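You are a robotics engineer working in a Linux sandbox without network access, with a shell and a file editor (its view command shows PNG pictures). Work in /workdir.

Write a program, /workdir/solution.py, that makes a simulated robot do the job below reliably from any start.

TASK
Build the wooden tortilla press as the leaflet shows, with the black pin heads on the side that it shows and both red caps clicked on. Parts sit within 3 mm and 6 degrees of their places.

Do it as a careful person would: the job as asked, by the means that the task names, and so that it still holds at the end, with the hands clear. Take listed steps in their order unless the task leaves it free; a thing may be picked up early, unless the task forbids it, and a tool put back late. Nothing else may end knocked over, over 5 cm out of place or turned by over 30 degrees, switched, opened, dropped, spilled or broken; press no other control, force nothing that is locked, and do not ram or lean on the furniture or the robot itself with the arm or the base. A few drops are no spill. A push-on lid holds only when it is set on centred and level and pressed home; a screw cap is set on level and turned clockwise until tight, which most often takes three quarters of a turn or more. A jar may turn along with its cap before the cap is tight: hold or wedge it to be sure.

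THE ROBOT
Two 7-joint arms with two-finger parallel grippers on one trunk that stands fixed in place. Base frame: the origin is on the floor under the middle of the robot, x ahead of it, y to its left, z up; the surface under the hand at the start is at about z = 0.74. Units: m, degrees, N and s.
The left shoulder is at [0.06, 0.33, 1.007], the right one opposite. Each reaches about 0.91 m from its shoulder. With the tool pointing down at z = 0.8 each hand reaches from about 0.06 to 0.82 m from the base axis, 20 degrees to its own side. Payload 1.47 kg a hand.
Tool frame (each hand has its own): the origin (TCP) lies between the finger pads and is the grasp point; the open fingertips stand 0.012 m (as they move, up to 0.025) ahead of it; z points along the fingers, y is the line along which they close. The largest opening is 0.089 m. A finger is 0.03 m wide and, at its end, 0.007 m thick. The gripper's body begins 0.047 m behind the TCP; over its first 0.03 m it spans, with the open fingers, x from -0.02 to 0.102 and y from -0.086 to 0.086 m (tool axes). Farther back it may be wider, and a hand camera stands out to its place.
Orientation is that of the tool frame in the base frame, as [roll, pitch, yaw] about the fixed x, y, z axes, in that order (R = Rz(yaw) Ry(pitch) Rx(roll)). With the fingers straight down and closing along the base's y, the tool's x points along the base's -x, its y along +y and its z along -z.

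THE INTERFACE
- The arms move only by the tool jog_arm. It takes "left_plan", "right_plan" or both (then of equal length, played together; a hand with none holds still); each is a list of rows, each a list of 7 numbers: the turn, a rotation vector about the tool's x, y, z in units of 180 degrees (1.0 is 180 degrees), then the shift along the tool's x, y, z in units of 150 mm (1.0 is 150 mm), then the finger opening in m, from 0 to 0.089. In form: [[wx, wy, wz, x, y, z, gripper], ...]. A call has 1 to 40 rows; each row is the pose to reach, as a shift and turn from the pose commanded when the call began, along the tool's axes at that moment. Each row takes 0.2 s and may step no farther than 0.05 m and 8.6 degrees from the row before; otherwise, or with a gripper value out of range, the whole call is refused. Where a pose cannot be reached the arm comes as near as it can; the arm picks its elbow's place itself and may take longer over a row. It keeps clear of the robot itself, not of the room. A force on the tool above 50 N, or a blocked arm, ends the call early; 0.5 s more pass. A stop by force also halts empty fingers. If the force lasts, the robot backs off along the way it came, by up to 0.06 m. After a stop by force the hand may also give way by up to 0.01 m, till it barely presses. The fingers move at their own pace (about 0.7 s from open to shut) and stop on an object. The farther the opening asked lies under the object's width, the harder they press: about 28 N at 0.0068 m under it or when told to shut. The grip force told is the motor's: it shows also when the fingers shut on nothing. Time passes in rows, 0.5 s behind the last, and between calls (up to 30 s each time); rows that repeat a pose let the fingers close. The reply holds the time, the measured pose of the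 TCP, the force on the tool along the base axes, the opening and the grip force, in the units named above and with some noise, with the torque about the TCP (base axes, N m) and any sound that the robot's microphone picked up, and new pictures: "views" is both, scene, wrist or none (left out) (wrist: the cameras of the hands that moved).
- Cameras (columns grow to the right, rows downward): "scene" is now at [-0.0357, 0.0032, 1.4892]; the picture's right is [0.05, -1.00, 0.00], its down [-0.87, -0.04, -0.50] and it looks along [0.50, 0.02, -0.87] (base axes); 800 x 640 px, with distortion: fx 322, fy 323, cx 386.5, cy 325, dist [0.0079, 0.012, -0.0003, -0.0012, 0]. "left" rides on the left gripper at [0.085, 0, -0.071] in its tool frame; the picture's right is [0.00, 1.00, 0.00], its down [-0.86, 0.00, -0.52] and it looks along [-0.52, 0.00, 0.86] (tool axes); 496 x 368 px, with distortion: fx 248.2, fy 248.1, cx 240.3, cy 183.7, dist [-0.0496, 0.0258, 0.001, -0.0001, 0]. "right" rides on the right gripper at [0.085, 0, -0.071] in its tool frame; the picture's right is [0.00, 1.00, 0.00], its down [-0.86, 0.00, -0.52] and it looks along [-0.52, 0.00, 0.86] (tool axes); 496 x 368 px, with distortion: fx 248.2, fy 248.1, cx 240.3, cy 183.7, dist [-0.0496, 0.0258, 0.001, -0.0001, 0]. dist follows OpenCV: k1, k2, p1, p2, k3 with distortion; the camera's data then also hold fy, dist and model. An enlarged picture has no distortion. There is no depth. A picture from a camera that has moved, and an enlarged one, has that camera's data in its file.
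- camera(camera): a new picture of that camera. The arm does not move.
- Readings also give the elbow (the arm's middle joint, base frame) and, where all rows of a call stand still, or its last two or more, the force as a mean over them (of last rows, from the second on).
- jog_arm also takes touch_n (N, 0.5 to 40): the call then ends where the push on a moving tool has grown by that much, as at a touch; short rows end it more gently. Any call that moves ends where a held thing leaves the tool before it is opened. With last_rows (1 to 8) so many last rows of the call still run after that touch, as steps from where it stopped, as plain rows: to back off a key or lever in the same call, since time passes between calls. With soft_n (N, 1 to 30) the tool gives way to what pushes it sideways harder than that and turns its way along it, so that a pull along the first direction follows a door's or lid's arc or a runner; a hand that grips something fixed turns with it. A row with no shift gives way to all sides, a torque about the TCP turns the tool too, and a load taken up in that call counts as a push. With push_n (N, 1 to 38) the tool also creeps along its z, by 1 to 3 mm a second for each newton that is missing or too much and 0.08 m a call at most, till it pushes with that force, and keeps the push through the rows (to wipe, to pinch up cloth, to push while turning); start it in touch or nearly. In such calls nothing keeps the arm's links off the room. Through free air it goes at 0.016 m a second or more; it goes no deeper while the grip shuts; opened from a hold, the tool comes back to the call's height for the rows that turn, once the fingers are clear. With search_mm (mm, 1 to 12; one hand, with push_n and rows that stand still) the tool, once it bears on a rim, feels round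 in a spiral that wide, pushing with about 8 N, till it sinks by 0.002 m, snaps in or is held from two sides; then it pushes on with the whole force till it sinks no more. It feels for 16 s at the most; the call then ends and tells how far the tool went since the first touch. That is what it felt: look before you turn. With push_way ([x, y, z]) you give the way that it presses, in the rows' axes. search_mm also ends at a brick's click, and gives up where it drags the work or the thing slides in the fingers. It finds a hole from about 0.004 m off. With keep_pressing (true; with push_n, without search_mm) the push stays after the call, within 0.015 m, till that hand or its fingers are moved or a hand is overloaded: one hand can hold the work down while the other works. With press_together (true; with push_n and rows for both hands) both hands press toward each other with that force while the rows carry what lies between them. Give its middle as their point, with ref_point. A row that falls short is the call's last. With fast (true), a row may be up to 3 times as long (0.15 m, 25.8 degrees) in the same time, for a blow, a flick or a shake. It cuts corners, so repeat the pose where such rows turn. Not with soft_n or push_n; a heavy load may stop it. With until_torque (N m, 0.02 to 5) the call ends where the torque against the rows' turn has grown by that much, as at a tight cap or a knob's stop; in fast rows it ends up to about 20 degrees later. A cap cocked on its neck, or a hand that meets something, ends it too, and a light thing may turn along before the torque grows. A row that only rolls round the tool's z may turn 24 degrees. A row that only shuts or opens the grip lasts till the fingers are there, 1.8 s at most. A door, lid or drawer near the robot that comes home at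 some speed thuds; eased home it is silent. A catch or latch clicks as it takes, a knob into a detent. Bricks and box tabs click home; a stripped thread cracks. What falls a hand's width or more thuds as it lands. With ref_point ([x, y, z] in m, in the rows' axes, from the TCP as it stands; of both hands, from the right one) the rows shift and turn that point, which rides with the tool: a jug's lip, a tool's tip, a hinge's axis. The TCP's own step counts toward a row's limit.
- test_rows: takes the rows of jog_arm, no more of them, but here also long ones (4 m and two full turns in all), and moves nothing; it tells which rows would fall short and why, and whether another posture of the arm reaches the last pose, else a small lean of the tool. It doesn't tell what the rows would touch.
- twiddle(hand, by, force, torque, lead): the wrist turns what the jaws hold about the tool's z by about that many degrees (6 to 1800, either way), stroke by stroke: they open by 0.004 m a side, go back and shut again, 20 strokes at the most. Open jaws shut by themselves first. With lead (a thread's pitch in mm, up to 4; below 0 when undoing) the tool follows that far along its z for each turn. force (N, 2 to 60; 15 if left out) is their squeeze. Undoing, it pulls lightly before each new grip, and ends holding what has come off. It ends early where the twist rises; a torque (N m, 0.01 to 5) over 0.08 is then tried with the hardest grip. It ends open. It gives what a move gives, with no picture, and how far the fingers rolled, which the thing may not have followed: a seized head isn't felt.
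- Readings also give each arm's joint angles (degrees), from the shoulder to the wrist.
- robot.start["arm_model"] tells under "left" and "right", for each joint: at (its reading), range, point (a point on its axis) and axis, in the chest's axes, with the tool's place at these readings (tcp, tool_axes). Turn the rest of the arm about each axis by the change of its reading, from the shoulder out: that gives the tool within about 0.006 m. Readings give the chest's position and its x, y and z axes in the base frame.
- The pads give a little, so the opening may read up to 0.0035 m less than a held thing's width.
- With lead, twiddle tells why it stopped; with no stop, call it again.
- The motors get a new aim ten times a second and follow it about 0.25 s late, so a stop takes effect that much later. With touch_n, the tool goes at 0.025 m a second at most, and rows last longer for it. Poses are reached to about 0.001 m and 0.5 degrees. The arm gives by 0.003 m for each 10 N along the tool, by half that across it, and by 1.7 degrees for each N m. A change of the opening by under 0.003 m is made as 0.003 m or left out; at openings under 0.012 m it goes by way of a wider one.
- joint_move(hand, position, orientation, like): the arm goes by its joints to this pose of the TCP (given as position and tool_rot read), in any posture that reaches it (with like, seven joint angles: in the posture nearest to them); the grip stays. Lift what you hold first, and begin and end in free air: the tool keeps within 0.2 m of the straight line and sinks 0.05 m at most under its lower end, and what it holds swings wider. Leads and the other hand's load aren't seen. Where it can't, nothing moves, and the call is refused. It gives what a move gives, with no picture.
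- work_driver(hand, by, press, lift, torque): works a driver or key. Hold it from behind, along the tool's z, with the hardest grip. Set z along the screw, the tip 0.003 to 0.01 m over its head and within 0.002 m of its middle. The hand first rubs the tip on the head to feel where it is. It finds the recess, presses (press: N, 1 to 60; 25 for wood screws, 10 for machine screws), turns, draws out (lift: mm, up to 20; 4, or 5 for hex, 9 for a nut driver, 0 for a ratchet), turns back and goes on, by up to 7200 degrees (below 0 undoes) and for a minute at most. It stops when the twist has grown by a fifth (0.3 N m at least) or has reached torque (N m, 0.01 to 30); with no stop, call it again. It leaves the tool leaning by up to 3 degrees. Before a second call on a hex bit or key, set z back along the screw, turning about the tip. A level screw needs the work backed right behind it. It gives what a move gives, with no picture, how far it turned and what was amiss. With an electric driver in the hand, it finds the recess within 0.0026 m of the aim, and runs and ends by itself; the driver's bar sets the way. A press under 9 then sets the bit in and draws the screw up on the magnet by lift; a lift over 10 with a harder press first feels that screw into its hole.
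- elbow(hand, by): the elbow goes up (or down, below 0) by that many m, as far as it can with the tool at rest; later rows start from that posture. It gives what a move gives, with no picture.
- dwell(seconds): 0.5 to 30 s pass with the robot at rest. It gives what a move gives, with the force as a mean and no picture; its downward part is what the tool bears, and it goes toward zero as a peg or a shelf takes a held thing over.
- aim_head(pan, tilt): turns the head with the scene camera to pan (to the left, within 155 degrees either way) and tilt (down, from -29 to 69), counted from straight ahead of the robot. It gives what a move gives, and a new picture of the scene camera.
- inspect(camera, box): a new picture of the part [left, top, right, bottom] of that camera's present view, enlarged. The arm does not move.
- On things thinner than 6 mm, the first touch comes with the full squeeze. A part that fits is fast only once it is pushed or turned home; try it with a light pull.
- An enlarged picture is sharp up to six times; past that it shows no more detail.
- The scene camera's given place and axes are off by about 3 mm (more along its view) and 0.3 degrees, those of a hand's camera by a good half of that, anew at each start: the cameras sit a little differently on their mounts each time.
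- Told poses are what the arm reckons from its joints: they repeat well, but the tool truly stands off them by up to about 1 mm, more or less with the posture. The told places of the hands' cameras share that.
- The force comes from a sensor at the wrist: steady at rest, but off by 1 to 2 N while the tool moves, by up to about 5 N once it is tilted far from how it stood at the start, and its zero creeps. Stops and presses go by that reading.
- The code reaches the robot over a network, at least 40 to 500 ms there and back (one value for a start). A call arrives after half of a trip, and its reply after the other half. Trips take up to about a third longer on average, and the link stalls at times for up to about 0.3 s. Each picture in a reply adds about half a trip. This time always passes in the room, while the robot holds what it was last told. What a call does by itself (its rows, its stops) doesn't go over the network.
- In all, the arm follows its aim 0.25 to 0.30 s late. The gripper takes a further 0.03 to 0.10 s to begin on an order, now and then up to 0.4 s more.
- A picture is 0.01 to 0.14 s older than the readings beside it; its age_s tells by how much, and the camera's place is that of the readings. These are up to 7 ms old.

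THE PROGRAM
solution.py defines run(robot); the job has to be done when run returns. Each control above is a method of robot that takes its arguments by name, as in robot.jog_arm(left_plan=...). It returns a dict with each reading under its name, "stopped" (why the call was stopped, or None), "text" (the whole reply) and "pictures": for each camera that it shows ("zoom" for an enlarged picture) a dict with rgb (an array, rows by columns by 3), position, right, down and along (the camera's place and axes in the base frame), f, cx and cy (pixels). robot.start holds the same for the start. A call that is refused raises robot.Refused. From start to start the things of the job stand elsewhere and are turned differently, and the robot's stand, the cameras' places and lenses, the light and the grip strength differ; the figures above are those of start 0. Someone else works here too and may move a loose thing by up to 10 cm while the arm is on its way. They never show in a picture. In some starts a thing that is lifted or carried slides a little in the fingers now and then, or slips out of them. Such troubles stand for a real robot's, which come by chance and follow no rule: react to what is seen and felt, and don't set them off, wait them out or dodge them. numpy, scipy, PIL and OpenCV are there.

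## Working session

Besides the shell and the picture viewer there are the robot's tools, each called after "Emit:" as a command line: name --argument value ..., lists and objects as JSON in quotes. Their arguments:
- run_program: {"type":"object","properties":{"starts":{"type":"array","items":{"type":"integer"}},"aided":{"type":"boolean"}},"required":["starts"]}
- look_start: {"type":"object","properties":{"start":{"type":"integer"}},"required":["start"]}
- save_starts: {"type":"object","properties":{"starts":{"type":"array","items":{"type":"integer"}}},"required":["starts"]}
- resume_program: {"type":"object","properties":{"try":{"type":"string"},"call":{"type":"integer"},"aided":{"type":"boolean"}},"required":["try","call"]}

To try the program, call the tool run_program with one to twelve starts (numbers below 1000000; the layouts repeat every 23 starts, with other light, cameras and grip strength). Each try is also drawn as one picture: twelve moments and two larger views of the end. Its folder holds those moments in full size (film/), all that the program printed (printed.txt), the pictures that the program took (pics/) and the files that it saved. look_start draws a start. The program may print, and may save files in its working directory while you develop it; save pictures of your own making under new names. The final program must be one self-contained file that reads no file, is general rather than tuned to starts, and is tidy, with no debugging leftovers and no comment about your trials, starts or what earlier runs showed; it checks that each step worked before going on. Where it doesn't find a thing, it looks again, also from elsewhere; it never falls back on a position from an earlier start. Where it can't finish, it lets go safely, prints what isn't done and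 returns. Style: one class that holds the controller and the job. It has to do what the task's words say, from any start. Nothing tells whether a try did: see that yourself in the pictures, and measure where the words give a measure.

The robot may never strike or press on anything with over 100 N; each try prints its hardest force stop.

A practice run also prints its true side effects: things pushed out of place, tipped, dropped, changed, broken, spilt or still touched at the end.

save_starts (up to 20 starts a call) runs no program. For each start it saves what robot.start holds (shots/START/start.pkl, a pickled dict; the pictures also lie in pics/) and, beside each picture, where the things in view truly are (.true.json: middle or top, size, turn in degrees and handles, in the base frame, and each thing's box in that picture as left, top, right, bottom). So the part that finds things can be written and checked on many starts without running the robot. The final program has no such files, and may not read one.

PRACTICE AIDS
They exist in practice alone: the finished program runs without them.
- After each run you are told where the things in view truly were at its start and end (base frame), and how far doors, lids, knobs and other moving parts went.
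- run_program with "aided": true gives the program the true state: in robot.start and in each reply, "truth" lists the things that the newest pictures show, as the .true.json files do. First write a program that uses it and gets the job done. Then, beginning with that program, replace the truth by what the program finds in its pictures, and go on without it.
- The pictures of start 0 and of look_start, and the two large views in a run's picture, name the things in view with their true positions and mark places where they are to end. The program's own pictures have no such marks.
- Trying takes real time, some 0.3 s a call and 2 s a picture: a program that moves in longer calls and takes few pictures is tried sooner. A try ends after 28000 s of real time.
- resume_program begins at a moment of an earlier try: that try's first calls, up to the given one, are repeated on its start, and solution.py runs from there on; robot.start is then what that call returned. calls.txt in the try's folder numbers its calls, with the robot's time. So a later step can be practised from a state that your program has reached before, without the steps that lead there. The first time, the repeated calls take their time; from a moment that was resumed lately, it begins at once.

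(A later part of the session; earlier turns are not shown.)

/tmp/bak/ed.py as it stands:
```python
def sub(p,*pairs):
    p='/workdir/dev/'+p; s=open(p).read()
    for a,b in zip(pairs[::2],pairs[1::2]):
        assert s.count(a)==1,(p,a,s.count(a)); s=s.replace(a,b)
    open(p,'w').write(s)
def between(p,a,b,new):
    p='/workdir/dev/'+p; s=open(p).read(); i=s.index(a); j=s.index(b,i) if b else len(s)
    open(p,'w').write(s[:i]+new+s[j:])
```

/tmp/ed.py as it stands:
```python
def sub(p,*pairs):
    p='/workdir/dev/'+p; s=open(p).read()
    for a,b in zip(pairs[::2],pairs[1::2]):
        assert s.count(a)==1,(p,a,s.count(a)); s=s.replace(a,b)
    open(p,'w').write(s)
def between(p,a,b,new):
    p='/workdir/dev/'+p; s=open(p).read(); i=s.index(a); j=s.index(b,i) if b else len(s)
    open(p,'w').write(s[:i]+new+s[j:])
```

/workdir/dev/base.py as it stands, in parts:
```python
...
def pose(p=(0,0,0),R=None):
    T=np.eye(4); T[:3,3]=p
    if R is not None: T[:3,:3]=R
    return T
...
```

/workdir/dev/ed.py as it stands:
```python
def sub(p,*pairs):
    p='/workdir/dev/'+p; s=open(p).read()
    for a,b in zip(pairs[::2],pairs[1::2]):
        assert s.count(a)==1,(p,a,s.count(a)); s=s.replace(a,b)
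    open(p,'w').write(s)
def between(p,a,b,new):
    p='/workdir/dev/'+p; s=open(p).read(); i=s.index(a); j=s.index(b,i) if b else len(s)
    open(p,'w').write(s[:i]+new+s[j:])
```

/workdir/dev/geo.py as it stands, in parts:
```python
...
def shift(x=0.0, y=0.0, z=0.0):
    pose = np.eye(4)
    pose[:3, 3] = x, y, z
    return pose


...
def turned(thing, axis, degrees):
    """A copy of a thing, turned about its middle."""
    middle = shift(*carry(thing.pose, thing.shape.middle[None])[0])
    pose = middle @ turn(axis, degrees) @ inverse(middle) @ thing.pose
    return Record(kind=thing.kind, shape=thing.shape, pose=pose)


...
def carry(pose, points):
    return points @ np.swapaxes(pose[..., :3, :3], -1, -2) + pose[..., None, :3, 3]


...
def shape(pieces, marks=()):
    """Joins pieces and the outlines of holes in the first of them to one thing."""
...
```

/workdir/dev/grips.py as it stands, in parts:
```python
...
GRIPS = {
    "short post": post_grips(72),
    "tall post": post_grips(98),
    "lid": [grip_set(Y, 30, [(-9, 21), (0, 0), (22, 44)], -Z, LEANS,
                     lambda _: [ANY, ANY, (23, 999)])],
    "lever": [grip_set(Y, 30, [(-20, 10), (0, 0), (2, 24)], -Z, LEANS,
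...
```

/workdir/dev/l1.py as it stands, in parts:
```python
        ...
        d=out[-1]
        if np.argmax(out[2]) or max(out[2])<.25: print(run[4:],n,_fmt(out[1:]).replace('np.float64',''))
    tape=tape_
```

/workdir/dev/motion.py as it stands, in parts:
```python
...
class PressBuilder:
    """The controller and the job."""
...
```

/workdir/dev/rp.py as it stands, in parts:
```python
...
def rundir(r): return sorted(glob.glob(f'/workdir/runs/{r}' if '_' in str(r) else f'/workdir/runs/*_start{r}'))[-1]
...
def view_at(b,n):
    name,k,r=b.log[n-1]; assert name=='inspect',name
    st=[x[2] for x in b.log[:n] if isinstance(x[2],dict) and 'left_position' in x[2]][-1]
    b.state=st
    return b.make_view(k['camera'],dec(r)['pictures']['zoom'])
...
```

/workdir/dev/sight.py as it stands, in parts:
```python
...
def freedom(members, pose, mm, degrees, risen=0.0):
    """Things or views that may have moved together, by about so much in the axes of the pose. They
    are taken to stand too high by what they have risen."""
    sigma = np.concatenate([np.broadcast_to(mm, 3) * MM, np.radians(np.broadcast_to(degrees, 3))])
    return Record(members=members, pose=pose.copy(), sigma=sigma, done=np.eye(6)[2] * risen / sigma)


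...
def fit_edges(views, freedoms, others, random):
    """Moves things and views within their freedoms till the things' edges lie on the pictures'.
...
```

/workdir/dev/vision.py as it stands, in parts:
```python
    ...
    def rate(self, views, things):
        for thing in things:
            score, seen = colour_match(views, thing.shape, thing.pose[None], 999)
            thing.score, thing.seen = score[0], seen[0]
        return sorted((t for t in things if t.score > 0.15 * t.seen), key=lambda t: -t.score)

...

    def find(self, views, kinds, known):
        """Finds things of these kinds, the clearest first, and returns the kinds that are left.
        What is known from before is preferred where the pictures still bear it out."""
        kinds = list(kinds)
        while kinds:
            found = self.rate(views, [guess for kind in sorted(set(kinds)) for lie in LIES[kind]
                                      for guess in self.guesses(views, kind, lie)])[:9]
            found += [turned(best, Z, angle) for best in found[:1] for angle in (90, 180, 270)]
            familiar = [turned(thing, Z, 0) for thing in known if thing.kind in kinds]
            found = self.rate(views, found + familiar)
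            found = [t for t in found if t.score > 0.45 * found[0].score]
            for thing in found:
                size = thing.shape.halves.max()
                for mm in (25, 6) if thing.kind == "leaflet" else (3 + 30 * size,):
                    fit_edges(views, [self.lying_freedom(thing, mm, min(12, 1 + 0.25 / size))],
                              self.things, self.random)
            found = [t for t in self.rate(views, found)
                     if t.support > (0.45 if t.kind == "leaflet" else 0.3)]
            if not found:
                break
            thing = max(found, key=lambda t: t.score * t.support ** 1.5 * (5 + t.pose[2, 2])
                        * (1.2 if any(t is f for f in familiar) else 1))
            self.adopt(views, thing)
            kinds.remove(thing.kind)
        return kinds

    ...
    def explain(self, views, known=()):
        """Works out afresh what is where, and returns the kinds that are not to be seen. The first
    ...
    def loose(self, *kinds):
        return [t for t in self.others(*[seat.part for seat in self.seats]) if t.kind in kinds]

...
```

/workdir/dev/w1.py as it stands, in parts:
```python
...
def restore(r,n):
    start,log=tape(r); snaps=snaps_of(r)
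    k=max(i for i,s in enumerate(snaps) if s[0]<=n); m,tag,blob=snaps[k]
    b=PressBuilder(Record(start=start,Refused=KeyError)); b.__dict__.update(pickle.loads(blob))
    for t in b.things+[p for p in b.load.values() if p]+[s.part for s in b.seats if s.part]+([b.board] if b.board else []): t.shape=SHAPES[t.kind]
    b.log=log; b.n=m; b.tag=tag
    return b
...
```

View /tmp/m1.png

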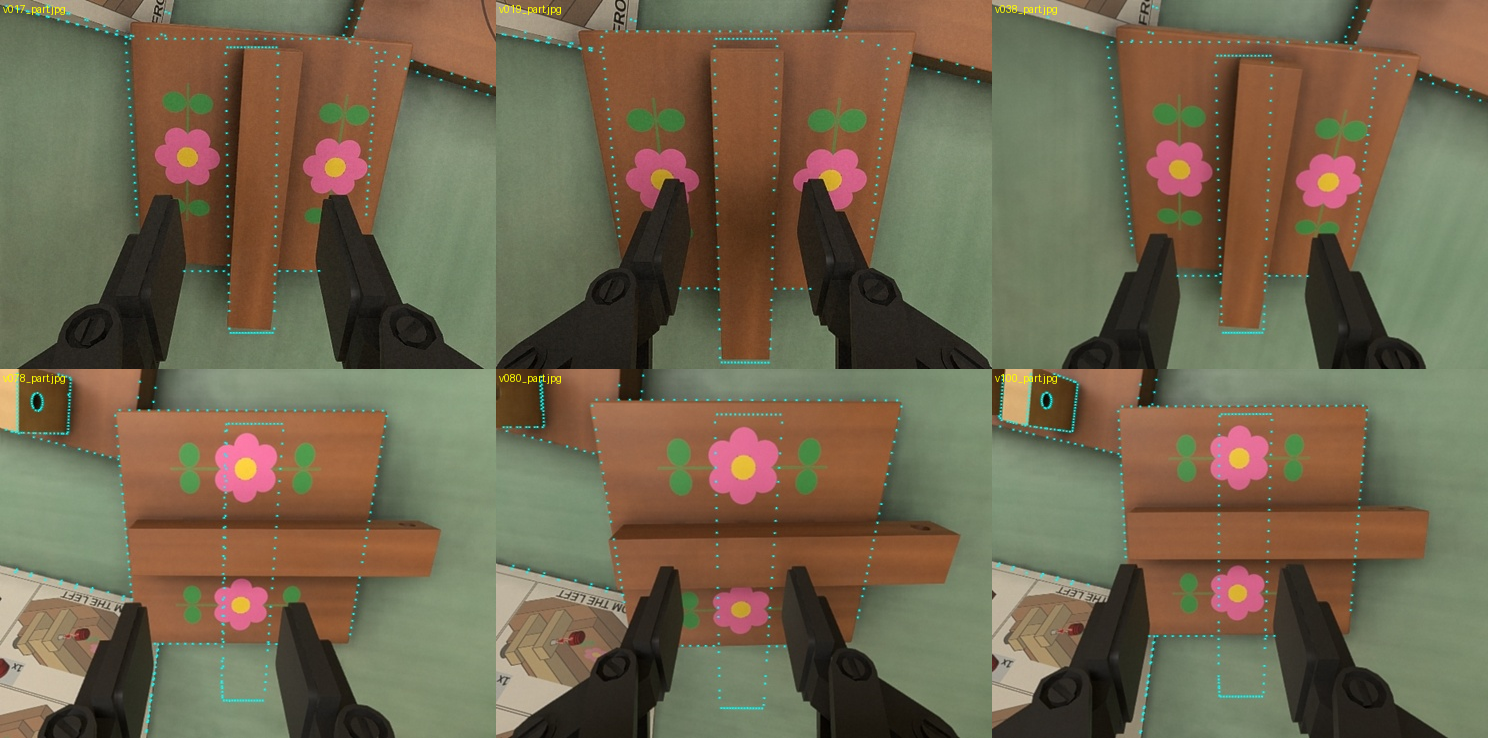

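```bash
cd /workdir/dev; grep -n -A8 "^def turned\|^def on_its_side" geo.py grips.py; grep -n "middle" geo.py; grep -o "lid:[^ ]*" <(grep things ../runs/024_start120/log.txt) | tr '\n' ' '; cat v2.py; grep -h things ../runs/01[89]*/log.txt | tr ' ' '\n' | grep ":z" | tr -d '[]' | awk -F: '{print $1,$4}' | sort | awk '{a[$1]=a[$1]" "$2} END{for(k in a) print k, substr(a[k],1,150)}'
```

```text
geo.py:57:def turned(thing, axis, degrees):
geo.py-58-    """A copy of a thing, turned about its middle."""
geo.py-59-    middle = shift(*carry(thing.pose, thing.shape.middle[None])[0])
geo.py-60-    pose = middle @ turn(axis, degrees) @ inverse(middle) @ thing.pose
geo.py-61-    return Record(kind=thing.kind, shape=thing.shape, pose=pose)
geo.py-62-
geo.py-63-
geo.py-64-def inverse(pose):
geo.py-65-    return np.linalg.inv(pose)
--
grips.py:85:def on_its_side(part):
grips.py-86-    return part.kind == "lever" and abs(part.pose[2, 1]) > 0.5
grips.py-87-
grips.py-88-
grips.py-89-def push_set(end, way):
grips.py-90-    """Poses in which the front edge of the shut fingertips bears on the middle of a part's end."""
grips.py-91-    poses = [frame(end * MM * Z, flip * Y, turn(Y, way * angle)[:3, :3] @ Z * way)
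grips.py-92-             for angle in (25, 40, 55, 70) for flip in (1, -1)]
grips.py-93-    poses = [p @ shift(-14.5 * MM * np.sign(way * p[2, 0]), 0, -SHUT_TIPS) for p in poses]
58:    """A copy of a thing, turned about its middle."""
59:    middle = shift(*carry(thing.pose, thing.shape.middle[None])[0])
60:    pose = middle @ turn(axis, degrees) @ inverse(middle) @ thing.pose
81:    """The middles of equal pieces of the range, each about step long."""
97:    middle, half = bounds.mean(1), (bounds[:, 1] - bounds[:, 0]) / 2
103:            edges.append(edge_points(middle + run + a * half * v + b * half * w, u, a * v, b * w))
108:        skin += [[*(middle + s * half * u + p), *(s * u), colour, area]
113:    return Record(pose=pose @ shift(*middle * MM), half=half * MM, edges=edges, skin=skin)
157:def round_mark(middle, normal, radius):
161:    return edge_points(middle + radius * out, np.cross(normal, out), normal, normal)
170:def square_mark(middle, half):
172:    return np.vstack([edge_points(middle + run * u + half * np.cross(Z, u), u, Z, Z)
188:        middle=np.average(skin[:, :3], 0, skin[:, 7]) * MM)
lid:0.515,-0.121,0.740:z1.0:0.37 lid:0.515,-0.121,0.741:z1.0:0.37 lid:0.519,-0.118,0.740:z1.0:0.37 lid:0.523,-0.117,0.754:z1.0:0.40 lid:0.523,-0.118,0.754:z1.0:0.45 lid:0.519,-0.119,0.740:z1.0:0.39 lid:0.531,-0.120,0.741:z1.0:0.33 lid:0.515,-0.121,0.740:z1.0:0.38 lid:0.516,-0.121,0.740:z1.0:0.34 lid:0.523,-0.118,0.754:z1.0:0.42 lid:0.523,-0.118,0.754:z1.0:0.42 lid:0.523,-0.118,0.755:z1.0:0.44 lid:0.523,-0.118,0.755:z1.0:0.45 lid:0.524,-0.119,0.754:z1.0:0.45 lid:0.524,-0.119,0.754:z1.0:0.45 exec(open('/workdir/dev/rp.py').read())
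ims=[]
for n in map(int,sys.argv[1:]):
    b,vs,tr=survey(n); b.find_table(vs[0]); t=time.time()
    for k in (3,5):
        old=b.camera_errors[vs[k].camera]; b.calibrate(vs[k+1]); vs[k].pose=vs[k].pose@b.camera_errors[vs[k].camera]
    sc=vs[:3]; cl=[vs[3],vs[5]]
    m=b.explain(sc); b.align(sc,cl); m=b.explain(sc+cl)
    print(n,f'{time.time()-t:.0f}s',m,compare(b.things,tr).replace(' s0',' '))
    L=[t for t in b.things if t.kind=='leaflet']; T=[t for t in tr if t.kind=='leaflet']
    print('   L',[(l.pose[:2,3],l.pose[0,0].round(2),round(float(l.support),2)) for l in L]) if not T else 0
    pickle.dump([(t.kind,t.pose) for t in b.things],open(f'/tmp/things{n}.pkl','wb'))
    ims+=[draw(v,b.things) for v in sc[1:]+cl]
    cv2.imwrite(f'/tmp/sv{n}.png',np.vstack([np.hstack([cv2.resize(i,(700,540)) for i in ims[-4:][k:k+2]]) for k in (0,2)])[:,:,::-1])
import resource; print('maxrss MB',resource.getrusage(0).ru_maxrss/1e3)
cap  0.31 0.40 0.41 0.44 0.44 0.45 0.46 0.46 0.46 0.46 0.46 0.47 0.47 0.47 0.48 0.48 0.52 0.52 0.54 0.54 0.54 0.54 0.56 0.57 0.58 0.60 0.60 0.60 0.61 0.62
lid  0.57 0.58 0.58 0.59 0.59 0.62 0.62 0.62 0.65 0.65 0.66 0.67 0.68 0.68 0.68 0.69 0.70 0.70 0.71 0.71 0.71 0.71 0.75 0.75 0.76 0.76 0.76 0.76 0.76 0.77
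tal  0.65 0.68 0.69 0.69 0.70 0.70 0.70 0.70 0.70 0.70 0.70 0.71 0.71 0.71 0.71 0.71 0.72 0.72 0.72 0.72 0.72 0.73 0.73 0.73 0.74 0.74 0.74 0.75 0.75 0.75
lev  0.49 0.50 0.51 0.51 0.51 0.51 0.52 0.53 0.54 0.54 0.58 0.59 0.59 0.59 0.59 0.59 0.60 0.61 0.61 0.62 0.63 0.67 0.67 0.69 0.70 0.70 0.70 0.70 0.71 0.71
res  0.78 0.80 0.81 0.82 0.83 0.83 0.83 0.84 0.84 0.84 0.85 0.85 0.85 0.86 0.87 0.87 0.87 0.87 0.87 0.88 0.88 0.88 0.89 0.89 0.89 0.90 0.90 0.90 0.90 0.91
blo  0.82 0.83 0.83 0.84 0.84 0.85 0.85 0.85 0.85 0.86 0.86 0.86 0.86 0.86 0.87 0.87 0.87 0.88 0.88 0.88 0.88 0.89 0.89 0.89 0.89 0.89 0.89 0.90 0.90 0.90
pin  0.41 0.53 0.57 0.59 0.59 0.59 0.61 0.61 0.62 0.62 0.62 0.64 0.64 0.64 0.65 0.65 0.65 0.66 0.66 0.67 0.67 0.67 0.68 0.68 0.68 0.68 0.68 0.68 0.68 0.69
boa  0.60 0.66 0.70 0.71 0.71 0.73 0.73 0.73 0.73 0.73 0.73 0.73 0.73 0.73 0.74 0.74 0.74 0.74 0.75 0.75 0.75 0.77 0.79 0.81 0.83 0.83 0.85 0.85 0.86 0.90
sho  0.60 0.65 0.65 0.65 0.65 0.66 0.66 0.67 0.67 0.67 0.68 0.69 0.69 0.69 0.69 0.70 0.70 0.70 0.72 0.73 0.73 0.73 0.73 0.73 0.73 0.73 0.73 0.74 0.74 0.74
lea  0.61 0.71 0.71 0.72 0.73 0.74 0.74 0.74 0.75 0.75 0.75 0.75 0.75 0.76 0.76 0.76 0.77 0.77 0.77 0.77 0.78 0.78 0.78 0.78 0.78 0.78 0.79 0.79 0.79 0.79
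```

```bash
cd /workdir/dev; cat > /tmp/e.py <<'E'
from ed import *
sub('vision.py',
'''    def find(self, views, kinds, known):''',
'''    def leanings(self, views, thing):
        """Poses that fit much better than a part's poor one, should it lean on something."""
        best = thing
        for angle in (0, 90, 180, 270) * 2 * (thing.kind in GRIPS and thing.kind != "cap"):
            if best.support > 0.62:
                break
            trial = turned(best, best.pose[:3, np.abs(best.pose[2, :3]).argmax()], angle)
            for mm, degrees in ((6, 5), (2, 2)):
                middle = shift(*carry(trial.pose, trial.shape.middle[None])[0])
                fit_edges(views, [freedom([trial], middle, mm, degrees)], self.things, self.random)
            best = max(best, trial, key=lambda t: t.support)
        return [best] if best.support > thing.support + 0.12 else []

    def find(self, views, kinds, known):''',
'''            found = [t for t in self.rate(views, found)
                     if t.support > (0.45 if t.kind == "leaflet" else 0.3)]
            if not found:
                break
            thing = max(found, key=lambda t: t.score * t.support ** 1.5 * (5 + t.pose[2, 2])
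                        * (1.2 if any(t is f for f in familiar) else 1))
''','''
            def merit(t):
                return (t.score * t.support ** 1.5 * (5 + t.pose[2, 2])
                        * (1.2 if any(t is f for f in familiar) else 1))

            for best in sorted(self.rate(views, found), key=merit)[-1:]:
                found += self.leanings(views, best)
            found = [t for t in self.rate(views, found)
                     if t.support > (0.45 if t.kind == "leaflet" else 0.3)]
            if not found:
                break
            thing = max(found, key=merit)
''')
E
PYTHONPATH=. python /tmp/e.py
cat > w4.py <<'E'
exec(open('/workdir/dev/w1.py').read().split("if __name__")[0])
# replays the last explain of each recorded survey
old=PressBuilder.leanings
def spy(self,views,t):
    t0=time.time(); r=old(self,views,t)
    if r: print('     lean',t.kind,round(t.support,2),'->',round(r[0].support,2),r[0].pose[:3,3],r[0].pose[2,:3],'%.1fs'%(time.time()-t0))
    return r
PressBuilder.leanings=spy
for r in sys.argv[1:]:
    r,_,most=r.partition(':')
    ns=[int(l.split()[0]) for l in open(rundir(r)+'/log.txt') if ' survey ' in l][:int(most or 99)]
    for n in ns:
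        b=restore(r,n); log=b.log
        h=max(i for i in range(n) if log[i][0]=='aim_head')
        ins=[i+1 for i in range(h,n) if log[i][0]=='inspect' and (log[i][1]['camera']=='scene' or log[i][1]['box']==[0,0,496,368])]
        vs=[view_at(b,i) for i in ins]
        known=[t for t in restore(r,h+1).things if t.kind not in('x',)]
        t0=time.time(); m=b.explain(vs,[])
        print(r,n,len(vs),m,'%.0fs'%(time.time()-t0),[('%.3f,%.3f,%.3f'%tuple(t.pose[:3,3]),t.pose[:3,0],round(t.support,2)) for t in b.loose('lid')],flush=True)
E
export OMP_NUM_THREADS=1 OPENBLAS_NUM_THREADS=1
python w4.py 024_start120:9 > /tmp/a.txt & python w4.py 019_start104:8 018_start102 > /tmp/b.txt; wait; cat /tmp/a.txt /tmp/b.txt | sed 's/np.float64//g; s/array//g' | cut -c1-160
```

```text
     lean lid 0.38 -> 0.75 [ 0.521 -0.116  0.755] [-0.182 -0.003  0.983] 0.1s
024_start120 14 5 [] 10s [('0.521,-0.116,0.755', ([ 0.088, -0.979, -0.182]), (0.75))]
     lean lid 0.36 -> 0.75 [ 0.521 -0.116  0.755] [-0.184 -0.002  0.983] 0.2s
024_start120 34 5 [] 11s [('0.521,-0.116,0.755', ([ 0.086, -0.979, -0.184]), (0.75))]
     lean lid 0.39 -> 0.76 [ 0.52  -0.116  0.755] [-0.182 -0.006  0.983] 0.1s
024_start120 55 5 [] 10s [('0.520,-0.116,0.755', ([ 0.086, -0.98 , -0.182]), (0.76))]
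     lean lid 0.36 -> 0.74 [ 0.521 -0.116  0.755] [-0.185 -0.003  0.983] 0.8s
024_start120 74 5 [] 11s [('0.521,-0.116,0.755', ([ 0.085, -0.979, -0.185]), (0.74))]
     lean lid 0.26 -> 0.76 [ 0.521 -0.116  0.755] [-0.183 -0.005  0.983] 0.1s
024_start120 96 5 [] 10s [('0.521,-0.116,0.755', ([ 0.083, -0.98 , -0.183]), (0.76))]
     lean lid 0.39 -> 0.74 [ 0.521 -0.116  0.755] [-0.181 -0.005  0.984] 0.1s
024_start120 118 5 [] 10s [('0.521,-0.116,0.755', ([ 0.082, -0.98 , -0.181]), (0.74))]
     lean lid 0.38 -> 0.75 [ 0.521 -0.116  0.755] [-0.182 -0.004  0.983] 0.7s
024_start120 137 5 [] 10s [('0.521,-0.116,0.755', ([ 0.083, -0.98 , -0.182]), (0.75))]
     lean lid 0.39 -> 0.77 [ 0.521 -0.116  0.755] [-0.182 -0.003  0.983] 1.0s
024_start120 156 5 [] 11s [('0.521,-0.116,0.755', ([ 0.083, -0.98 , -0.182]), (0.77))]
     lean lid 0.36 -> 0.75 [ 0.521 -0.116  0.755] [-0.183 -0.003  0.983] 1.0s
024_start120 175 5 [] 11s [('0.521,-0.116,0.755', ([ 0.083, -0.98 , -0.183]), (0.75))]
019_start104 18 5 [] 21s [('0.680,0.236,0.741', ([ 0.967,  0.255, -0.001]), (0.74))]
019_start104 111 5 [] 14s [('0.680,0.236,0.741', ([ 0.967,  0.256, -0.002]), (0.76))]
019_start104 261 5 [] 8s []
019_start104 284 5 [] 10s []
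019_start104 311 5 [] 8s []
019_start104 335 5 [] 7s []
019_start104 361 5 [] 8s []
019_start104 385 5 [] 8s []
018_start102 18 5 [] 22s [('0.629,0.163,0.740', ([-0.937, -0.35 ,  0.009]), (0.73))]
018_start102 151 5 [] 10s [('0.570,0.235,0.740', ([-0.944, -0.33 ,  0.008]), (0.82))]
018_start102 402 5 [] 4s []
```

```bash
cd /workdir/dev; ./mkres 023_start120 166 pass; export OMP_NUM_THREADS=1 OPENBLAS_NUM_THREADS=1; nohup python v2.py $(seq 0 22) > /tmp/v2.txt 2>&1 &
```

```text
built
```

Emit:
resume_program --try "022_start120" --call 190

```text
start 120: the program ran to its end; ended at 864 s after 270 calls; force stops 0; side effects: none; picture: runs/025_start120/film.png
truly, at the start (base frame, m): press board middle [0.698, 0.026, 0.754], turned 82.0 degrees; short hinge post middle [0.593, 0.309, 0.776], turned 92.0 degrees; short hinge post middle [0.594, 0.476, 0.776], turned 6.0 degrees; tall lever post middle [0.709, 0.154, 0.789], turned 62.0 degrees; tall lever post middle [0.839, 0.207, 0.789], turned 179.0 degrees; painted press lid middle [0.677, -0.169, 0.762], turned 92.0 degrees; press lever middle [0.764, -0.431, 0.752], turned 161.0 degrees; steel pin middle [0.709, 0.376, 0.756], turned 1.0 degrees; steel pin middle [0.649, 0.375, 0.756], turned 1.0 degrees; red end cap middle [0.738, 0.455, 0.749], turned -118.0 degrees; red end cap middle [0.527, 0.057, 0.749], turned 101.0 degrees; leaflet middle [0.39, 0.156, 0.873], turned 91.0 degrees; pin rest middle [0.678, 0.371, 0.748], turned 91.0 degrees; parts block middle [0.67, 0.22, 0.753], turned 90.0 degrees
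truly, at the end (base frame, m): press board middle [0.702, 0.028, 0.754], turned 82.0 degrees; short hinge post middle [0.599, 0.017, 0.78], turned 82.0 degrees; short hinge post middle [0.606, 0.065, 0.78], turned 82.0 degrees; tall lever post middle [0.798, -0.01, 0.793], turned -98.0 degrees; tall lever post middle [0.804, 0.038, 0.793], turned -98.0 degrees; painted press lid middle [0.684, 0.03, 0.79], turned 82.0 degrees; press lever middle [0.689, 0.029, 0.824], turned 82.0 degrees; steel pin middle [0.802, 0.017, 0.823], turned 172.0 degrees; steel pin middle [0.603, 0.046, 0.799], turned -9.0 degrees; red end cap middle [0.795, -0.03, 0.823], turned 172.0 degrees; red end cap middle [0.596, -0.001, 0.799], turned -9.0 degrees; leaflet middle [0.366, 0.161, 0.873], turned 85.0 degrees
The press is built.
```

```bash
cd /workdir/dev; grep " grip \| part " ../runs/025_start120/log.txt | cut -c1-70; sleep 200; cat /tmp/v2.txt | cut -c1-220
```

```text
17 part lid [0.91] 0.88 156 [-0.1 0.1 -1.1 | 0.4 -0.3 0.1]
19 part lid [0.89] 0.88 139 [0.1 0.3 0.1 | -0.0 0.2 -0.0]
22 grip lid 0.9 0.87 122
44 part pin [0.81] 0.79 171 [1.1 0.7 -1.2 | -1.7 -0.0 0.0]
46 part pin [0.81] 0.81 172 [0.3 0.1 -0.1 | 0.0 0.0 0.0]
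49 grip pin 0.75 0.7 155
68 part cap [0.82 0.48] 0.77 145 [-0.2 0.5 -0.7 | -0.0 0.1 0.0]
70 part cap [0.83 0.47] 0.78 145 [-0.2 -0.2 0.1 | 0.0 0.0 0.0]
73 grip cap 0.86 0.85 144
144 part lever [0.77 0.46] 0.71 156 [-1.1 0.8 -0.5 | -0.0 -0.5 0.2]
146 part lever [0.88 0.41] 0.85 110 [-0.2 -0.2 -0.5 | -0.0 0.1 -0.1]
149 grip lever 0.93 0.93 43
169 part pin [0.82] 0.8 147 [1.0 1.2 -0.2 | -1.4 0.6 0.0]
171 part pin [0.88] 0.85 149 [0.1 -0.2 0.5 | -0.0 0.1 -0.0]
174 grip pin 0.88 0.85 150
194 part cap [0.84 0.48] 0.82 149 [0.0 -0.0 -0.4 | 0.0 -0.1 -0.0]
196 part cap [0.86 0.45] 0.85 146 [0.5 0.1 -0.1 | -0.0 -0.1 0.0]
199 grip cap 0.87 0.83 133
215 part cap [0.86 0.5] 0.85 144 [-2.1 0.4 0.3 | 0.0 0.1 0.0]
217 part cap [0.87 0.59] 0.85 120 [-0.6 0.2 -0.1 | 0.0 0.1 0.0]
220 grip cap 0.82 0.77 106
0 31s [] boa 2/0 .92; sho 1/1 .77; sho 1/0 .74; tal 1/0 .83; tal 2/0 .69; lid 1/0 .80; lev 2/1 .80; pin 2/1 .66; pin 3/2 .64; cap 1/0 .76; cap 1/0 .74; blo 1/0 .81; res 2/0 .90; lea 8/0 .74
1 31s [] boa 1/1 .92; sho 1/2 .80; sho 1/1 .78; tal 2/1 .78; tal 2/1 .81; lid 1/0 .81; lev 1/1 .80; pin 1/0 .70; pin 2/1 .69; cap 1/0 .75; cap 2/0 .65; lea 7/1 .70; res 1/0 .84; blo 1/0 .83
2 31s [] boa 1/0 .90; sho 1/0 .81; sho 1/1 .84; tal 1/0 .83; tal 1/1 .80; lid 0/0 .78; lev 1/1 .70; pin 1/1 .67; pin 1/2 .67; cap 1/0 .72; cap 2/0 .73; lea 5/1 .73
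Traceback (most recent call last):
  File "/workdir/dev/v2.py", line 4, in <module>
    b,vs,tr=survey(n); b.find_table(vs[0]); t=time.time()
            ~~~~~~^^^
  File "<string>", line 8, in survey
IndexError: list index out of range
```

```bash
cd /workdir/dev; cat geo.py grips.py
```

```text
"""Builds the wooden tortilla press with both arms.

Every part is known by its shape. The cameras find the parts by fitting these shapes to the
pictures, an arm model picks grips and paths that touch nothing else, and each joint is aimed
by measuring the held part and its seat in the same picture. Lengths are in m unless marked.
"""
import itertools
from types import SimpleNamespace as Record

import cv2
import numpy as np
from scipy.sparse.csgraph import dijkstra
from scipy.spatial.transform import Rotation

MM = 1e-3
TABLE = 0.74
HANDS = ("left", "right")
X, Y, Z = np.eye(3)
GREEN, PALE, BROWN, RED, DARK, GREY, TEAL, PAPER = range(8)


# ---------------------------------------------------------------- poses

def shift(x=0.0, y=0.0, z=0.0):
    pose = np.eye(4)
    pose[:3, 3] = x, y, z
    return pose


def turn(axis, degrees):
    pose = np.eye(4)
    pose[:3, :3] = Rotation.from_rotvec(unit(axis) * np.radians(degrees)).as_matrix()
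    return pose


def frame(origin, y, z):
    """The pose (or poses) with this origin and these y and z axes."""
    columns = np.stack(np.broadcast_arrays(np.cross(y, z), y, z, origin), -1)
    pose = np.tile(np.eye(4), columns.shape[:-2] + (1, 1))
    pose[..., :3, :] = columns
    return pose


def nudge(step):
    """The pose for a shift step[:3] and a rotation vector step[3:]."""
    pose = shift(*step[:3])
    pose[:3, :3] = Rotation.from_rotvec(step[3:]).as_matrix()
    return pose


def between(a, b):
    """The shift and rotation vector that lead from pose a to pose b, in a's axes."""
    delta = inverse(a) @ b
    return np.concatenate([delta[:3, 3], Rotation.from_matrix(delta[:3, :3]).as_rotvec()])


def turned(thing, axis, degrees):
    """A copy of a thing, turned about its middle."""
    middle = shift(*carry(thing.pose, thing.shape.middle[None])[0])
    pose = middle @ turn(axis, degrees) @ inverse(middle) @ thing.pose
    return Record(kind=thing.kind, shape=thing.shape, pose=pose)


def inverse(pose):
    return np.linalg.inv(pose)


def carry(pose, points):
    return points @ np.swapaxes(pose[..., :3, :3], -1, -2) + pose[..., None, :3, 3]


def length(v):
    return np.linalg.norm(v, axis=-1)


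def unit(v):
    return np.asarray(v, float) / np.maximum(length(v), 1e-12)[..., None]


def spread(low, high, step):
    """The middles of equal pieces of the range, each about step long."""
    count = max(1, int(round((high - low) / step)))
    return low + (np.arange(count) + 0.5) * (high - low) / count


# ---------------------------------------------------------------- shapes (given in mm)
# A piece has a bounding box, edge points (place, direction, the normals on both sides, whether
# it is a crease) and skin points (place, normal, colour, area).

def edge_points(places, along, side_a, side_b, crease=True):
    columns = [np.broadcast_to(c, np.shape(places)) for c in (places, along, side_a, side_b)]
    return np.column_stack(columns + [np.full(len(places), float(crease))])


def block(xs, ys, zs, colour, pose=np.eye(4)):
    bounds = np.array([xs, ys, zs], float)
    middle, half = bounds.mean(1), (bounds[:, 1] - bounds[:, 0]) / 2
    edges, skin = [], []
    for i, j, k in ((0, 1, 2), (1, 2, 0), (2, 0, 1)):
        u, v, w = np.eye(3)[[i, j, k]]
        run = spread(-half[i], half[i], max(2.0, half[i] / 14))[:, None] * u
        for a, b in itertools.product((-1, 1), repeat=2):
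            edges.append(edge_points(middle + run + a * half * v + b * half * w, u, a * v, b * w))
        step = max(5.0, half.max() / 6)
        face = [a * v + b * w for a in spread(-half[j], half[j], step)
                for b in spread(-half[k], half[k], step)]
        area = 4 * half[j] * half[k] / len(face)
        skin += [[*(middle + s * half * u + p), *(s * u), colour, area]
                 for p in face for s in (-1, 1)]
    edges, skin = np.vstack(edges), np.array(skin)
    edges[:, :12] = (edges[:, :12].reshape(-1, 4, 3) @ pose[:3, :3].T).reshape(-1, 12)
    skin[:, :6] = (skin[:, :6].reshape(-1, 2, 3) @ pose[:3, :3].T).reshape(-1, 6)
    return Record(pose=pose @ shift(*middle * MM), half=half * MM, edges=edges, skin=skin)


def lathe(profile, colour, axis=Z, foot=(0, 0, 0)):
    """A turned piece; the profile lists (height, radius) from one end to the other."""
    across = unit(np.cross(axis, Y))
    angles = np.radians(np.arange(0, 360, 7.5))[:, None]
    ring = lambda a: np.cos(a) * across + np.sin(a) * np.cross(axis, across)
    out, half_step = ring(angles), np.radians(3.75)
    path = np.array([(profile[0][0], 0), *profile, (profile[-1][0], 0)], float)
    slopes = unit(np.diff(path, axis=0))
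    normal = lambda k, radial: slopes[k, 0] * radial - slopes[k, 1] * axis
    edges, skin = [], []
    for k in range(len(slopes)):
        (h0, r0), (h1, r1) = path[k], path[k + 1]
        if k:
            crease = slopes[k] @ slopes[k - 1] < 0.9
            edges.append(edge_points(foot + h0 * axis + r0 * out, np.cross(axis, out),
                                     normal(k - 1, out), normal(k, out), crease))
        span = length(path[k + 1] - path[k])
        for t in spread(0, 1, max(2.0, span / 24) / span) if h1 > h0 else []:
            places = foot + (h0 + t * (h1 - h0)) * axis + (r0 + t * (r1 - r0)) * out
            edges.append(edge_points(places, slopes[k, 0] * axis + slopes[k, 1] * out,
                                     normal(k, ring(angles - half_step)),
                                     normal(k, ring(angles + half_step)), False))
        bands = spread(0, 1, max(5.0, span / 8) / span)
        for t in bands:
            radius = r0 + t * (r1 - r0)
            places = foot + (h0 + t * (h1 - h0)) * axis + radius * out[::4]
            area = np.pi * radius * span / len(bands) / 6
            skin.append(np.column_stack([places, normal(k, out[::4]), [[colour, area]] * 12]))
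    low, high, radius = path[0, 0], path[-1, 0], path[:, 1].max()
    half = np.where(np.abs(axis) > 0.5, (high - low) / 2, radius)
    return Record(pose=shift(*(foot + axis * (low + high) / 2) * MM), half=half * MM,
                  edges=np.vstack(edges), skin=np.vstack(skin))


def paintwork(xs, ys, z, colour):
    """A patch of colour, which has no edges of its own."""
    patch = block(xs, ys, (z - 0.1, z), colour)
    patch.edges = patch.edges[:0]
    return patch


def round_mark(middle, normal, radius):
    u = unit(np.cross(normal, X))
    angles = np.radians(np.arange(0, 360, 15))[:, None]
    out = np.cos(angles) * u + np.sin(angles) * np.cross(normal, u)
    return edge_points(middle + radius * out, np.cross(normal, out), normal, normal)


def groove(height, radius):
    angles = np.radians(np.arange(0, 360, 5))[:, None]
    out = np.cos(angles) * X + np.sin(angles) * Y
    return edge_points(height * Z + radius * out, np.cross(Z, out), out, out)


def square_mark(middle, half):
    run = spread(-half, half, 2.0)[:, None]
    return np.vstack([edge_points(middle + run * u + half * np.cross(Z, u), u, Z, Z)
                      for u in (X, Y, -X, -Y)])


def shape(pieces, marks=()):
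    """Joins pieces and the outlines of holes in the first of them to one thing."""
    edges = np.vstack([p.edges for p in pieces] + list(marks))
    skin = np.vstack([p.skin for p in pieces])
    edge_of = [i for i, p in enumerate(pieces) for _ in p.edges]
    return Record(
        poses=np.array([p.pose for p in pieces]), halves=np.array([p.half for p in pieces]),
        edge=edges[:, :3] * MM, along=edges[:, 3:6], side_a=edges[:, 6:9], side_b=edges[:, 9:12],
        crease=edges[:, 12] > 0, edge_of=np.array(edge_of + [0] * (len(edges) - len(edge_of))),
        skin=skin[:, :3] * MM, normal=skin[:, 3:6], colour=skin[:, 6].astype(int),
        area=skin[:, 7], skin_of=np.array([i for i, p in enumerate(pieces) for _ in p.skin]),
        colours=np.array([int(p.skin[0, 6]) for p in pieces]),
        middle=np.average(skin[:, :3], 0, skin[:, 7]) * MM)


def bore(x, z, half_width):
    return [round_mark(np.array([x, s * half_width, z]), s * Y, 4.7) for s in (-1, 1)]


def post(height, bore_height):
    return shape([block((-17, 17), (-9, 9), (24, height), PALE),
                  block((-7.5, 7.5), (-7.5, 7.5), (0, 24), PALE)], bore(0, bore_height, 9))


# The press's frame is the board's: x toward the hinge, the pin heads toward -y. Posts, lid and
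# lever share these axes. A pin's z runs from under its head to its tip, a cap's into its mouth.
SHAPES = {
    "board": shape([block((-125, 125), (-80, 80), (0, 28), BROWN)],
                   [square_mark(np.array([x, y, 28]), 8.05)
                    for x in (-100, 100) for y in (-24.8, 24.8)]),
    "short post": post(72, 56),
    "tall post": post(98, 80),
    "lid": shape([block((-70, 114), (-15, 15), (20, 44), BROWN),
                  block((-78, 82), (-80, 80), (0, 20), BROWN),
                  paintwork((-19, 19), (28, 66), 20, RED),
                  paintwork((-19, 19), (-66, -28), 20, RED)], bore(100, 32, 15)),
    "lever": shape([block((-117, 70), (-15, 15), (0, 24), PALE),
                    lathe([(70, 9), (95, 11.5), (132, 11.5), (141, 8), (145, 3)], TEAL, X,
                          (0, 0, 12))], bore(-100, 12, 15)),
    "pin": shape([lathe([(-18, 8), (-15, 11), (0, 11)], DARK),
                  lathe([(0, 4), (77.7, 4), (79, 2.7)], GREY)]),
    "cap": shape([lathe([(0, 11), (15, 11), (18, 8)], RED)],
                 [round_mark(0 * Z, -Z, 4.4)] * 2 + [groove(10.7, 11)]),
    "block": shape([block((-115, 115), (-30, 30), (0, 26), PALE)],
                   [round_mark(np.array([x, 0, 26]), Z, 11.2) for x in (-87, -29, 29, 87)]),
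    "rest": shape([block((-60, 60), (-30, 30), (0, 17), PALE)]),
    "leaflet": shape([block((-2, 0), (-210, 210), (0, 304), PAPER, turn(Y, -30)),
                      block((-190, -2), (-210, 210), (0, 2), PAPER)]),
    "open fingers": shape([block((-14.2, 14.8), sorted((s * y0, s * y1)), zs, DARK) for s in (-1, 1)
                           for y0, y1, zs in ((44.4, 47.2, (-26, 10.4)), (47.2, 52.7, (-1, 11)))]),
}


def hand_boxes(opening):
    """Boxes (x, y, z ranges in mm, tool frame) that hold the gripper; its fingers come first."""
    inner = opening / MM / 2
    link = inner - 9
    tip = np.sqrt(55 ** 2 - link ** 2) - 30
    elbow = 74 - 0.1 * (tip - 12) + 0.55 * (inner - 22)
    sides = [((-15, 15), (inner, inner + 7), (tip - 38, tip)),
             ((-15, 15), (inner + 7, inner + 13), (tip - 38, tip - 10)),
             ((-17, 17), (inner, inner + 19), (tip - 62, tip - 34)),
             ((-17, 17), (inner + 19, inner + 37), (-75, tip - 48)),
             ((-8, 8), (40, elbow), (-90, tip - 63))]
    boxes = [(x, sorted(s * np.array(y)), z) for x, y, z in sides for s in (-1, 1)]
    boxes += [((-22, 28), (-56, 56), (-80, -48)), ((-38, 38), (-55, 55), (-150, -80)),
              ((-53, -30), (-22, 22), (-118, -80)), ((70, 106), (-15, 15), (-99, -64)),
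              ((36, 75), (-6, 6), (-122, -88))]
    return np.array(boxes, float) * MM


# ---------------------------------------------------------------- boxes and cameras

def solids(things):
    """The boxes of these things, as poses and half sizes."""
    if not things:
        return np.zeros((0, 4, 4)), np.zeros((0, 3))
    return (np.concatenate([t.pose @ t.shape.poses for t in things]),
            np.concatenate([t.shape.halves for t in things]))


def box_set(ranges):
    """Poses and half sizes of boxes that are given by their x, y and z ranges."""
    return frame(ranges.mean(-1), Y, Z), (ranges[..., 1] - ranges[..., 0]) / 2


def box_gaps(poses_a, halves_a, poses_b, halves_b):
    """How far paired boxes are apart at least, by their separating axes; below 0 they overlap."""
    a, b = np.swapaxes(poses_a[:, :3, :3], 1, 2), np.swapaxes(poses_b[:, :3, :3], 1, 2)
    axes = np.concatenate([a, b, np.cross(a[:, :, None], b[:, None]).reshape(-1, 9, 3)], 1)
    apart = np.abs(axes @ (poses_b - poses_a)[:, :3, 3:])
    for poses, halves in ((poses_a, halves_a), (poses_b, halves_b)):
        apart -= np.abs(axes @ poses[:, :3, :3]) @ halves[..., None]
    size = length(axes)
    return np.where(size > 1e-3, apart[..., 0] / np.maximum(size, 1e-3), -np.inf).max(1)


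def clearance(poses, halves, fixed_poses, fixed_halves, cap=0.03):
    """The least gap, up to cap, between each row of moving boxes and a set of fixed boxes."""
    least = np.full(len(poses), cap)
    local = carry(inverse(fixed_poses), poses[..., :3, 3].reshape(-1, 3))
    rough = length(np.maximum(np.abs(local) - fixed_halves[:, None], 0))
    near = rough.reshape(len(fixed_poses), *poses.shape[:2]) < length(halves) + cap
    fixed, row, box = np.nonzero(near)
    np.minimum.at(least, row, box_gaps(poses[row, box], halves[box],
                                       fixed_poses[fixed], fixed_halves[fixed]))
    return least


def ray_entries(eye, points, poses, halves):
    """For each box (or eye) and point: at which share of the way from the eye to the point the box
    is entered, or inf."""
    into = inverse(poses)
    start = carry(into, eye[..., None, :])
    way = carry(into, points) - start
    way[np.abs(way) < 1e-12] = 1e-12
    a, b = (-halves[:, None] - start) / way, (halves[:, None] - start) / way
    near, far = np.minimum(a, b).max(-1), np.maximum(a, b).min(-1)
    return np.where((near < far) & (far > 0), near, np.inf)


def project(view, points):
    """Pixels and depths of points in a view."""
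    local = (points - view.pose[:3, 3]) @ view.pose[:3, :3]
    depth = local[..., 2]
    return local[..., :2] / np.maximum(depth, 1e-3)[..., None] * view.f + view.centre, depth


def rays(view, pixels):
    """The ways along which pixels look, each one unit deep."""
    flat = (pixels - view.centre) / view.f
    return np.concatenate([flat, np.ones_like(flat[..., :1])], -1) @ view.pose[:3, :3].T


# ---------------------------------------------------------------- grips and seats (given in mm)

def grip_set(closing, width, patch, down, angles, bounds, cost=0.0):
    """Tool poses in a part's frame, leaning by the angles from the way down. The pads cover as
    much of the patch as they can while their corners stay within bounds(approach)."""
    patch = np.array(list(itertools.product(*[spread(*r, 1.5) for r in patch])))
    offsets = np.array(list(itertools.product(np.arange(-22, 22.5), [0], np.arange(-32, 12.5))))
    corners = np.array(list(itertools.product((-15, 15), [0], (-12, 25))))
    poses, costs = [], []
    for angle, flip in itertools.product(angles, (1, -1)):
        base = frame(patch.mean(0), flip * closing, turn(closing, angle)[:3, :3] @ down)
        low, high = np.array(bounds(base[:3, 2]), float).T
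        reach = carry(base, offsets[:, None] + corners)
        allowed = offsets[((reach >= low) & (reach <= high)).all((1, 2))]
        local = carry(inverse(base), patch) - allowed[:, None]
        inside = np.minimum(15 - np.abs(local[..., 0]), 18.5 - np.abs(local[..., 2] - 6.5))
        cover = np.clip(inside / 4, 0, 1).mean(1) - 1e-3 * length(allowed + [0, 0, 6.5])
        if cover.max() > 0.06:
            poses.append(base @ shift(*allowed[cover.argmax()]))
            poses[-1][:3, 3] *= MM
            costs.append(cost + 2 * (1 - cover.max()))
    return Record(poses=np.array(poses), costs=np.array(costs), width=width * MM)


ANY = (-999, 999)
SHUT_TIPS = 24 * MM


def post_grips(height):
    """Grips at the top, and dearer ones along the length for a post that lies in a tight spot."""
    def grips(halves, patch, span, angles, cost):
        def bounds(approach):
            return [(-999, s) if a > 0.7 else (-s, 999) if a < -0.7 else ANY
                    for a, s in zip(approach, (14, 6))] + [span]

        x, y = halves
        return [grip_set(Y, 2 * y, [(-x, x), (0, 0), patch], -Z, angles, bounds, cost),
                grip_set(X, 2 * x, [(0, 0), (-y, y), patch], -Z, angles, bounds, cost)]

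    body, peg, leans = (17, 9), (7.5, 7.5), (0, 15, 30, 42, 56, 70, 90)
    return [*grips(body, (height - 41, height - 8), (height - 43, 999), leans[:4], 0),
            *grips(body, (height - 26, height), (height - 34, 999), leans, 0.8),
            *grips(body, (height - 13, height), (height - 14, 999), (0, 30, 56, 90), 2.2),
            *grips(body, (24, 44), (-999, 50), (90, 135), 2),
            *grips(peg, (0, 20), (-999, 22), (90,), 3)]


LEANS = (0, -10, 10, -20, 20, -30, 30, -42, 42)
GRIPS = {
    "short post": post_grips(72),
    "tall post": post_grips(98),
    "lid": [grip_set(Y, 30, [(-9, 21), (0, 0), (22, 44)], -Z, LEANS,
                     lambda _: [ANY, ANY, (23, 999)])],
    "lever": [grip_set(Y, 30, [(-20, 10), (0, 0), (2, 24)], -Z, LEANS,
                       lambda _: [ANY, ANY, (3, 999)]),
              grip_set(Z, 24, [(-20, 10), (3, 15), (12, 12)], -Y, LEANS[:5],
                       lambda _: [ANY, (3, 999), ANY])],
    "pin": [grip_set(Y, 22, [(0, 0), (0, 0), (-15, -2)], X, (0, -15, -30),
                     lambda _, deep=deep: [(-999, deep), ANY, (-999, -2.6)], cost)
            for deep, cost in ((13, 0), (8.3, 0.5), (5.8, 1.5))],
    "cap": [grip_set(Y, 22, [(0, 0), (0, 0), (low, 15)], -Z, angles, lambda _, b=bounds: b, cost)
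            for angles, low, bounds, cost in (
                ((0, 20, 35, 45, 55, 65), 2, [ANY, ANY, (2.6, 999)], 0),
                ((65, 69), 2, [(-10, 999), ANY, (2.6, 999)], 0),
                ((16, 20, 90), 2, [(-8.3, 999), ANY, (2.6, 999)], 0.5),
                ((155, 160, 180), 0, [(-8.3, 999), ANY, (-999, 15.3)], 0.5))],
}
# Grips that serve only to get a fallen part out of an awkward spot.
GRIPS["short post"] += [grip_set(Z, 72, [(-7, 7), (-7, 7), (36, 36)], down, (0, -20, 20, -35, 35),
                                 lambda _, b=bounds: b, 3)
                        for down, bounds in ((Y, [ANY, (-999, 12), ANY]),
                                             (X, [(-999, 17), ANY, ANY]))]
GRIPS["pin"].append(grip_set(Y, 8, [(0, 0), (0, 0), (8, 30)], X, (0, -25, 25),
                             lambda _: [(-999, 5), ANY, (3, 999)], 3))
GRIPS["cap"].append(grip_set(Z, 18, [(-8, 8), (-8, 8), (9, 9)], X, (0,),
                             lambda _: [(-999, 5), ANY, ANY], 2))
# The lid is best held with the hand's camera looking toward its hinge.
GRIPS["lid"][0].costs += 0.4 * (GRIPS["lid"][0].poses[:, 0, 0] > 0)
# A lever that lies on its side is set down on an edge, from which it tips flat.
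ON_EDGE = shift(0, -15 * MM) @ turn(X, 42) @ shift(0, 15 * MM)


def on_its_side(part):
    return part.kind == "lever" and abs(part.pose[2, 1]) > 0.5


def push_set(end, way):
    """Poses in which the front edge of the shut fingertips bears on the middle of a part's end."""
    poses = [frame(end * MM * Z, flip * Y, turn(Y, way * angle)[:3, :3] @ Z * way)
             for angle in (25, 40, 55, 70) for flip in (1, -1)]
    poses = [p @ shift(-14.5 * MM * np.sign(way * p[2, 0]), 0, -SHUT_TIPS) for p in poses]
    return Record(poses=np.array(poses), costs=np.repeat([0.3, 0, 0, 0.2], 2), width=0)


def shove_set():
    """Poses of shut fingertips that are about to push along x on a thing at the origin, each with
    its lead before it meets the thing."""
    leans = [np.eye(4)] + [turn(turn(Z, side)[:3, 1], lean) for side in range(0, 360, 45)
                           for lean in (15, 30, 45) if lean < 45 or 90 <= side <= 270]
    poses, leads, costs = [], [], []
    for lean, roll, lead in itertools.product(leans, range(0, 360, 90), (7, 16, 30)):
        pose = lean @ turn(Y, 180) @ turn(Z, roll)
        front, _, low = np.abs(pose[:3, :2]) @ [15, 7]
        tips = shift((-front - lead) * MM, 0, (low + 3.5) * MM) @ pose
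        poses.append(tips @ shift(0, 0, -SHUT_TIPS))
        leads.append(lead * MM)
        costs.append(low / 5 + max(-4 * pose[0, 2], 0) + abs(lead - 16) / 20)
    return Record(poses=np.array(poses), leads=np.array(leads), costs=np.array(costs))


SHOVES = shove_set()
PUSHES = {"pin": push_set(-18, 1), "cap": push_set(18, -1)}
FINGER_GAP = 7 * MM
LIFT = np.outer([0.02, 0.045, 0.075, 0.11], Z)
HALF_TURNS = np.array([turn(Z, 0), turn(Z, 180)])
LIKE_POSES = {"short post": HALF_TURNS, "tall post": HALF_TURNS, "lid": HALF_TURNS[:1],
              "lever": HALF_TURNS[:1], "pin": np.array([turn(Z, a) for a in range(0, 360, 8)]),
              "cap": np.array([turn(Z, a) for a in range(0, 360, 15)])}


def seat(kind, place, way, entry, stroke, touch, joint=None, guides=(), aside=0):
    """Where a part goes in the press and its way in. So far before its place it first meets
    something (entry) and is clear of everything (stroke). It is fed with up to touch newtons,
    aside by so much in x, to the joint that it makes with its guides."""
    pose = frame(np.array(place) * MM, *((Y, Z) if way[2] else (X, Y)))
    return Record(kind=kind, pose=pose, way=way, entry=entry * MM, stroke=stroke * MM, touch=touch,
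                  joint=np.array(joint or place) * MM, guides=guides, aside=aside * MM * X,
                  seen=pose, part=None, failed=False, clicked=False, pushes=0)


def leaflet_steps():
    """The seats in the order of the leaflet; those of one step may be filled in any order."""
    def pin_and_cap(x, z, guides):
        pin = seat("pin", (x, -33.8, z), Y, 79, 92, 3, (x, 0, z), guides)
        return [[pin], [seat("cap", (x, 33.8, z), -Y, 11.4, 30, 4, (x, 44, z), [pin])]]

    short, tall = ([seat(kind, (x, y, 4), -Z, 24, 40, 4) for y in (-24.8, 24.8)]
                   for kind, x in (("short post", 100), ("tall post", -100)))
    lid = seat("lid", (0, 0, 28), -Z, 48, 85, 4, (100, 0, 60), short, aside=-2)
    lever = seat("lever", (0, 0, 72), -Z, 30, 45, 4, (-100, 0, 84), tall)
    return [short, tall, [lid], *pin_and_cap(100, 60, short + [lid]),
            [lever], *pin_and_cap(-100, 84, tall + [lever])]


# Offsets across the way in at which a part is tried, one after the other.
PROBES = np.array([(0, 0)] * 2 + [(r * np.cos(a), r * np.sin(a)) for r in (1.2, 2.4)
                                  for a in np.radians([90, 270, 0, 180, 45, 225, 135, 315])]) * MM
```

```bash
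cd /workdir/dev; ./mk; export OMP_NUM_THREADS=1 OPENBLAS_NUM_THREADS=1; nohup python v2.py 4 5 6 10 11 12 19 20 21 > /tmp/v2.txt 2>&1 &
```

```text
built
```

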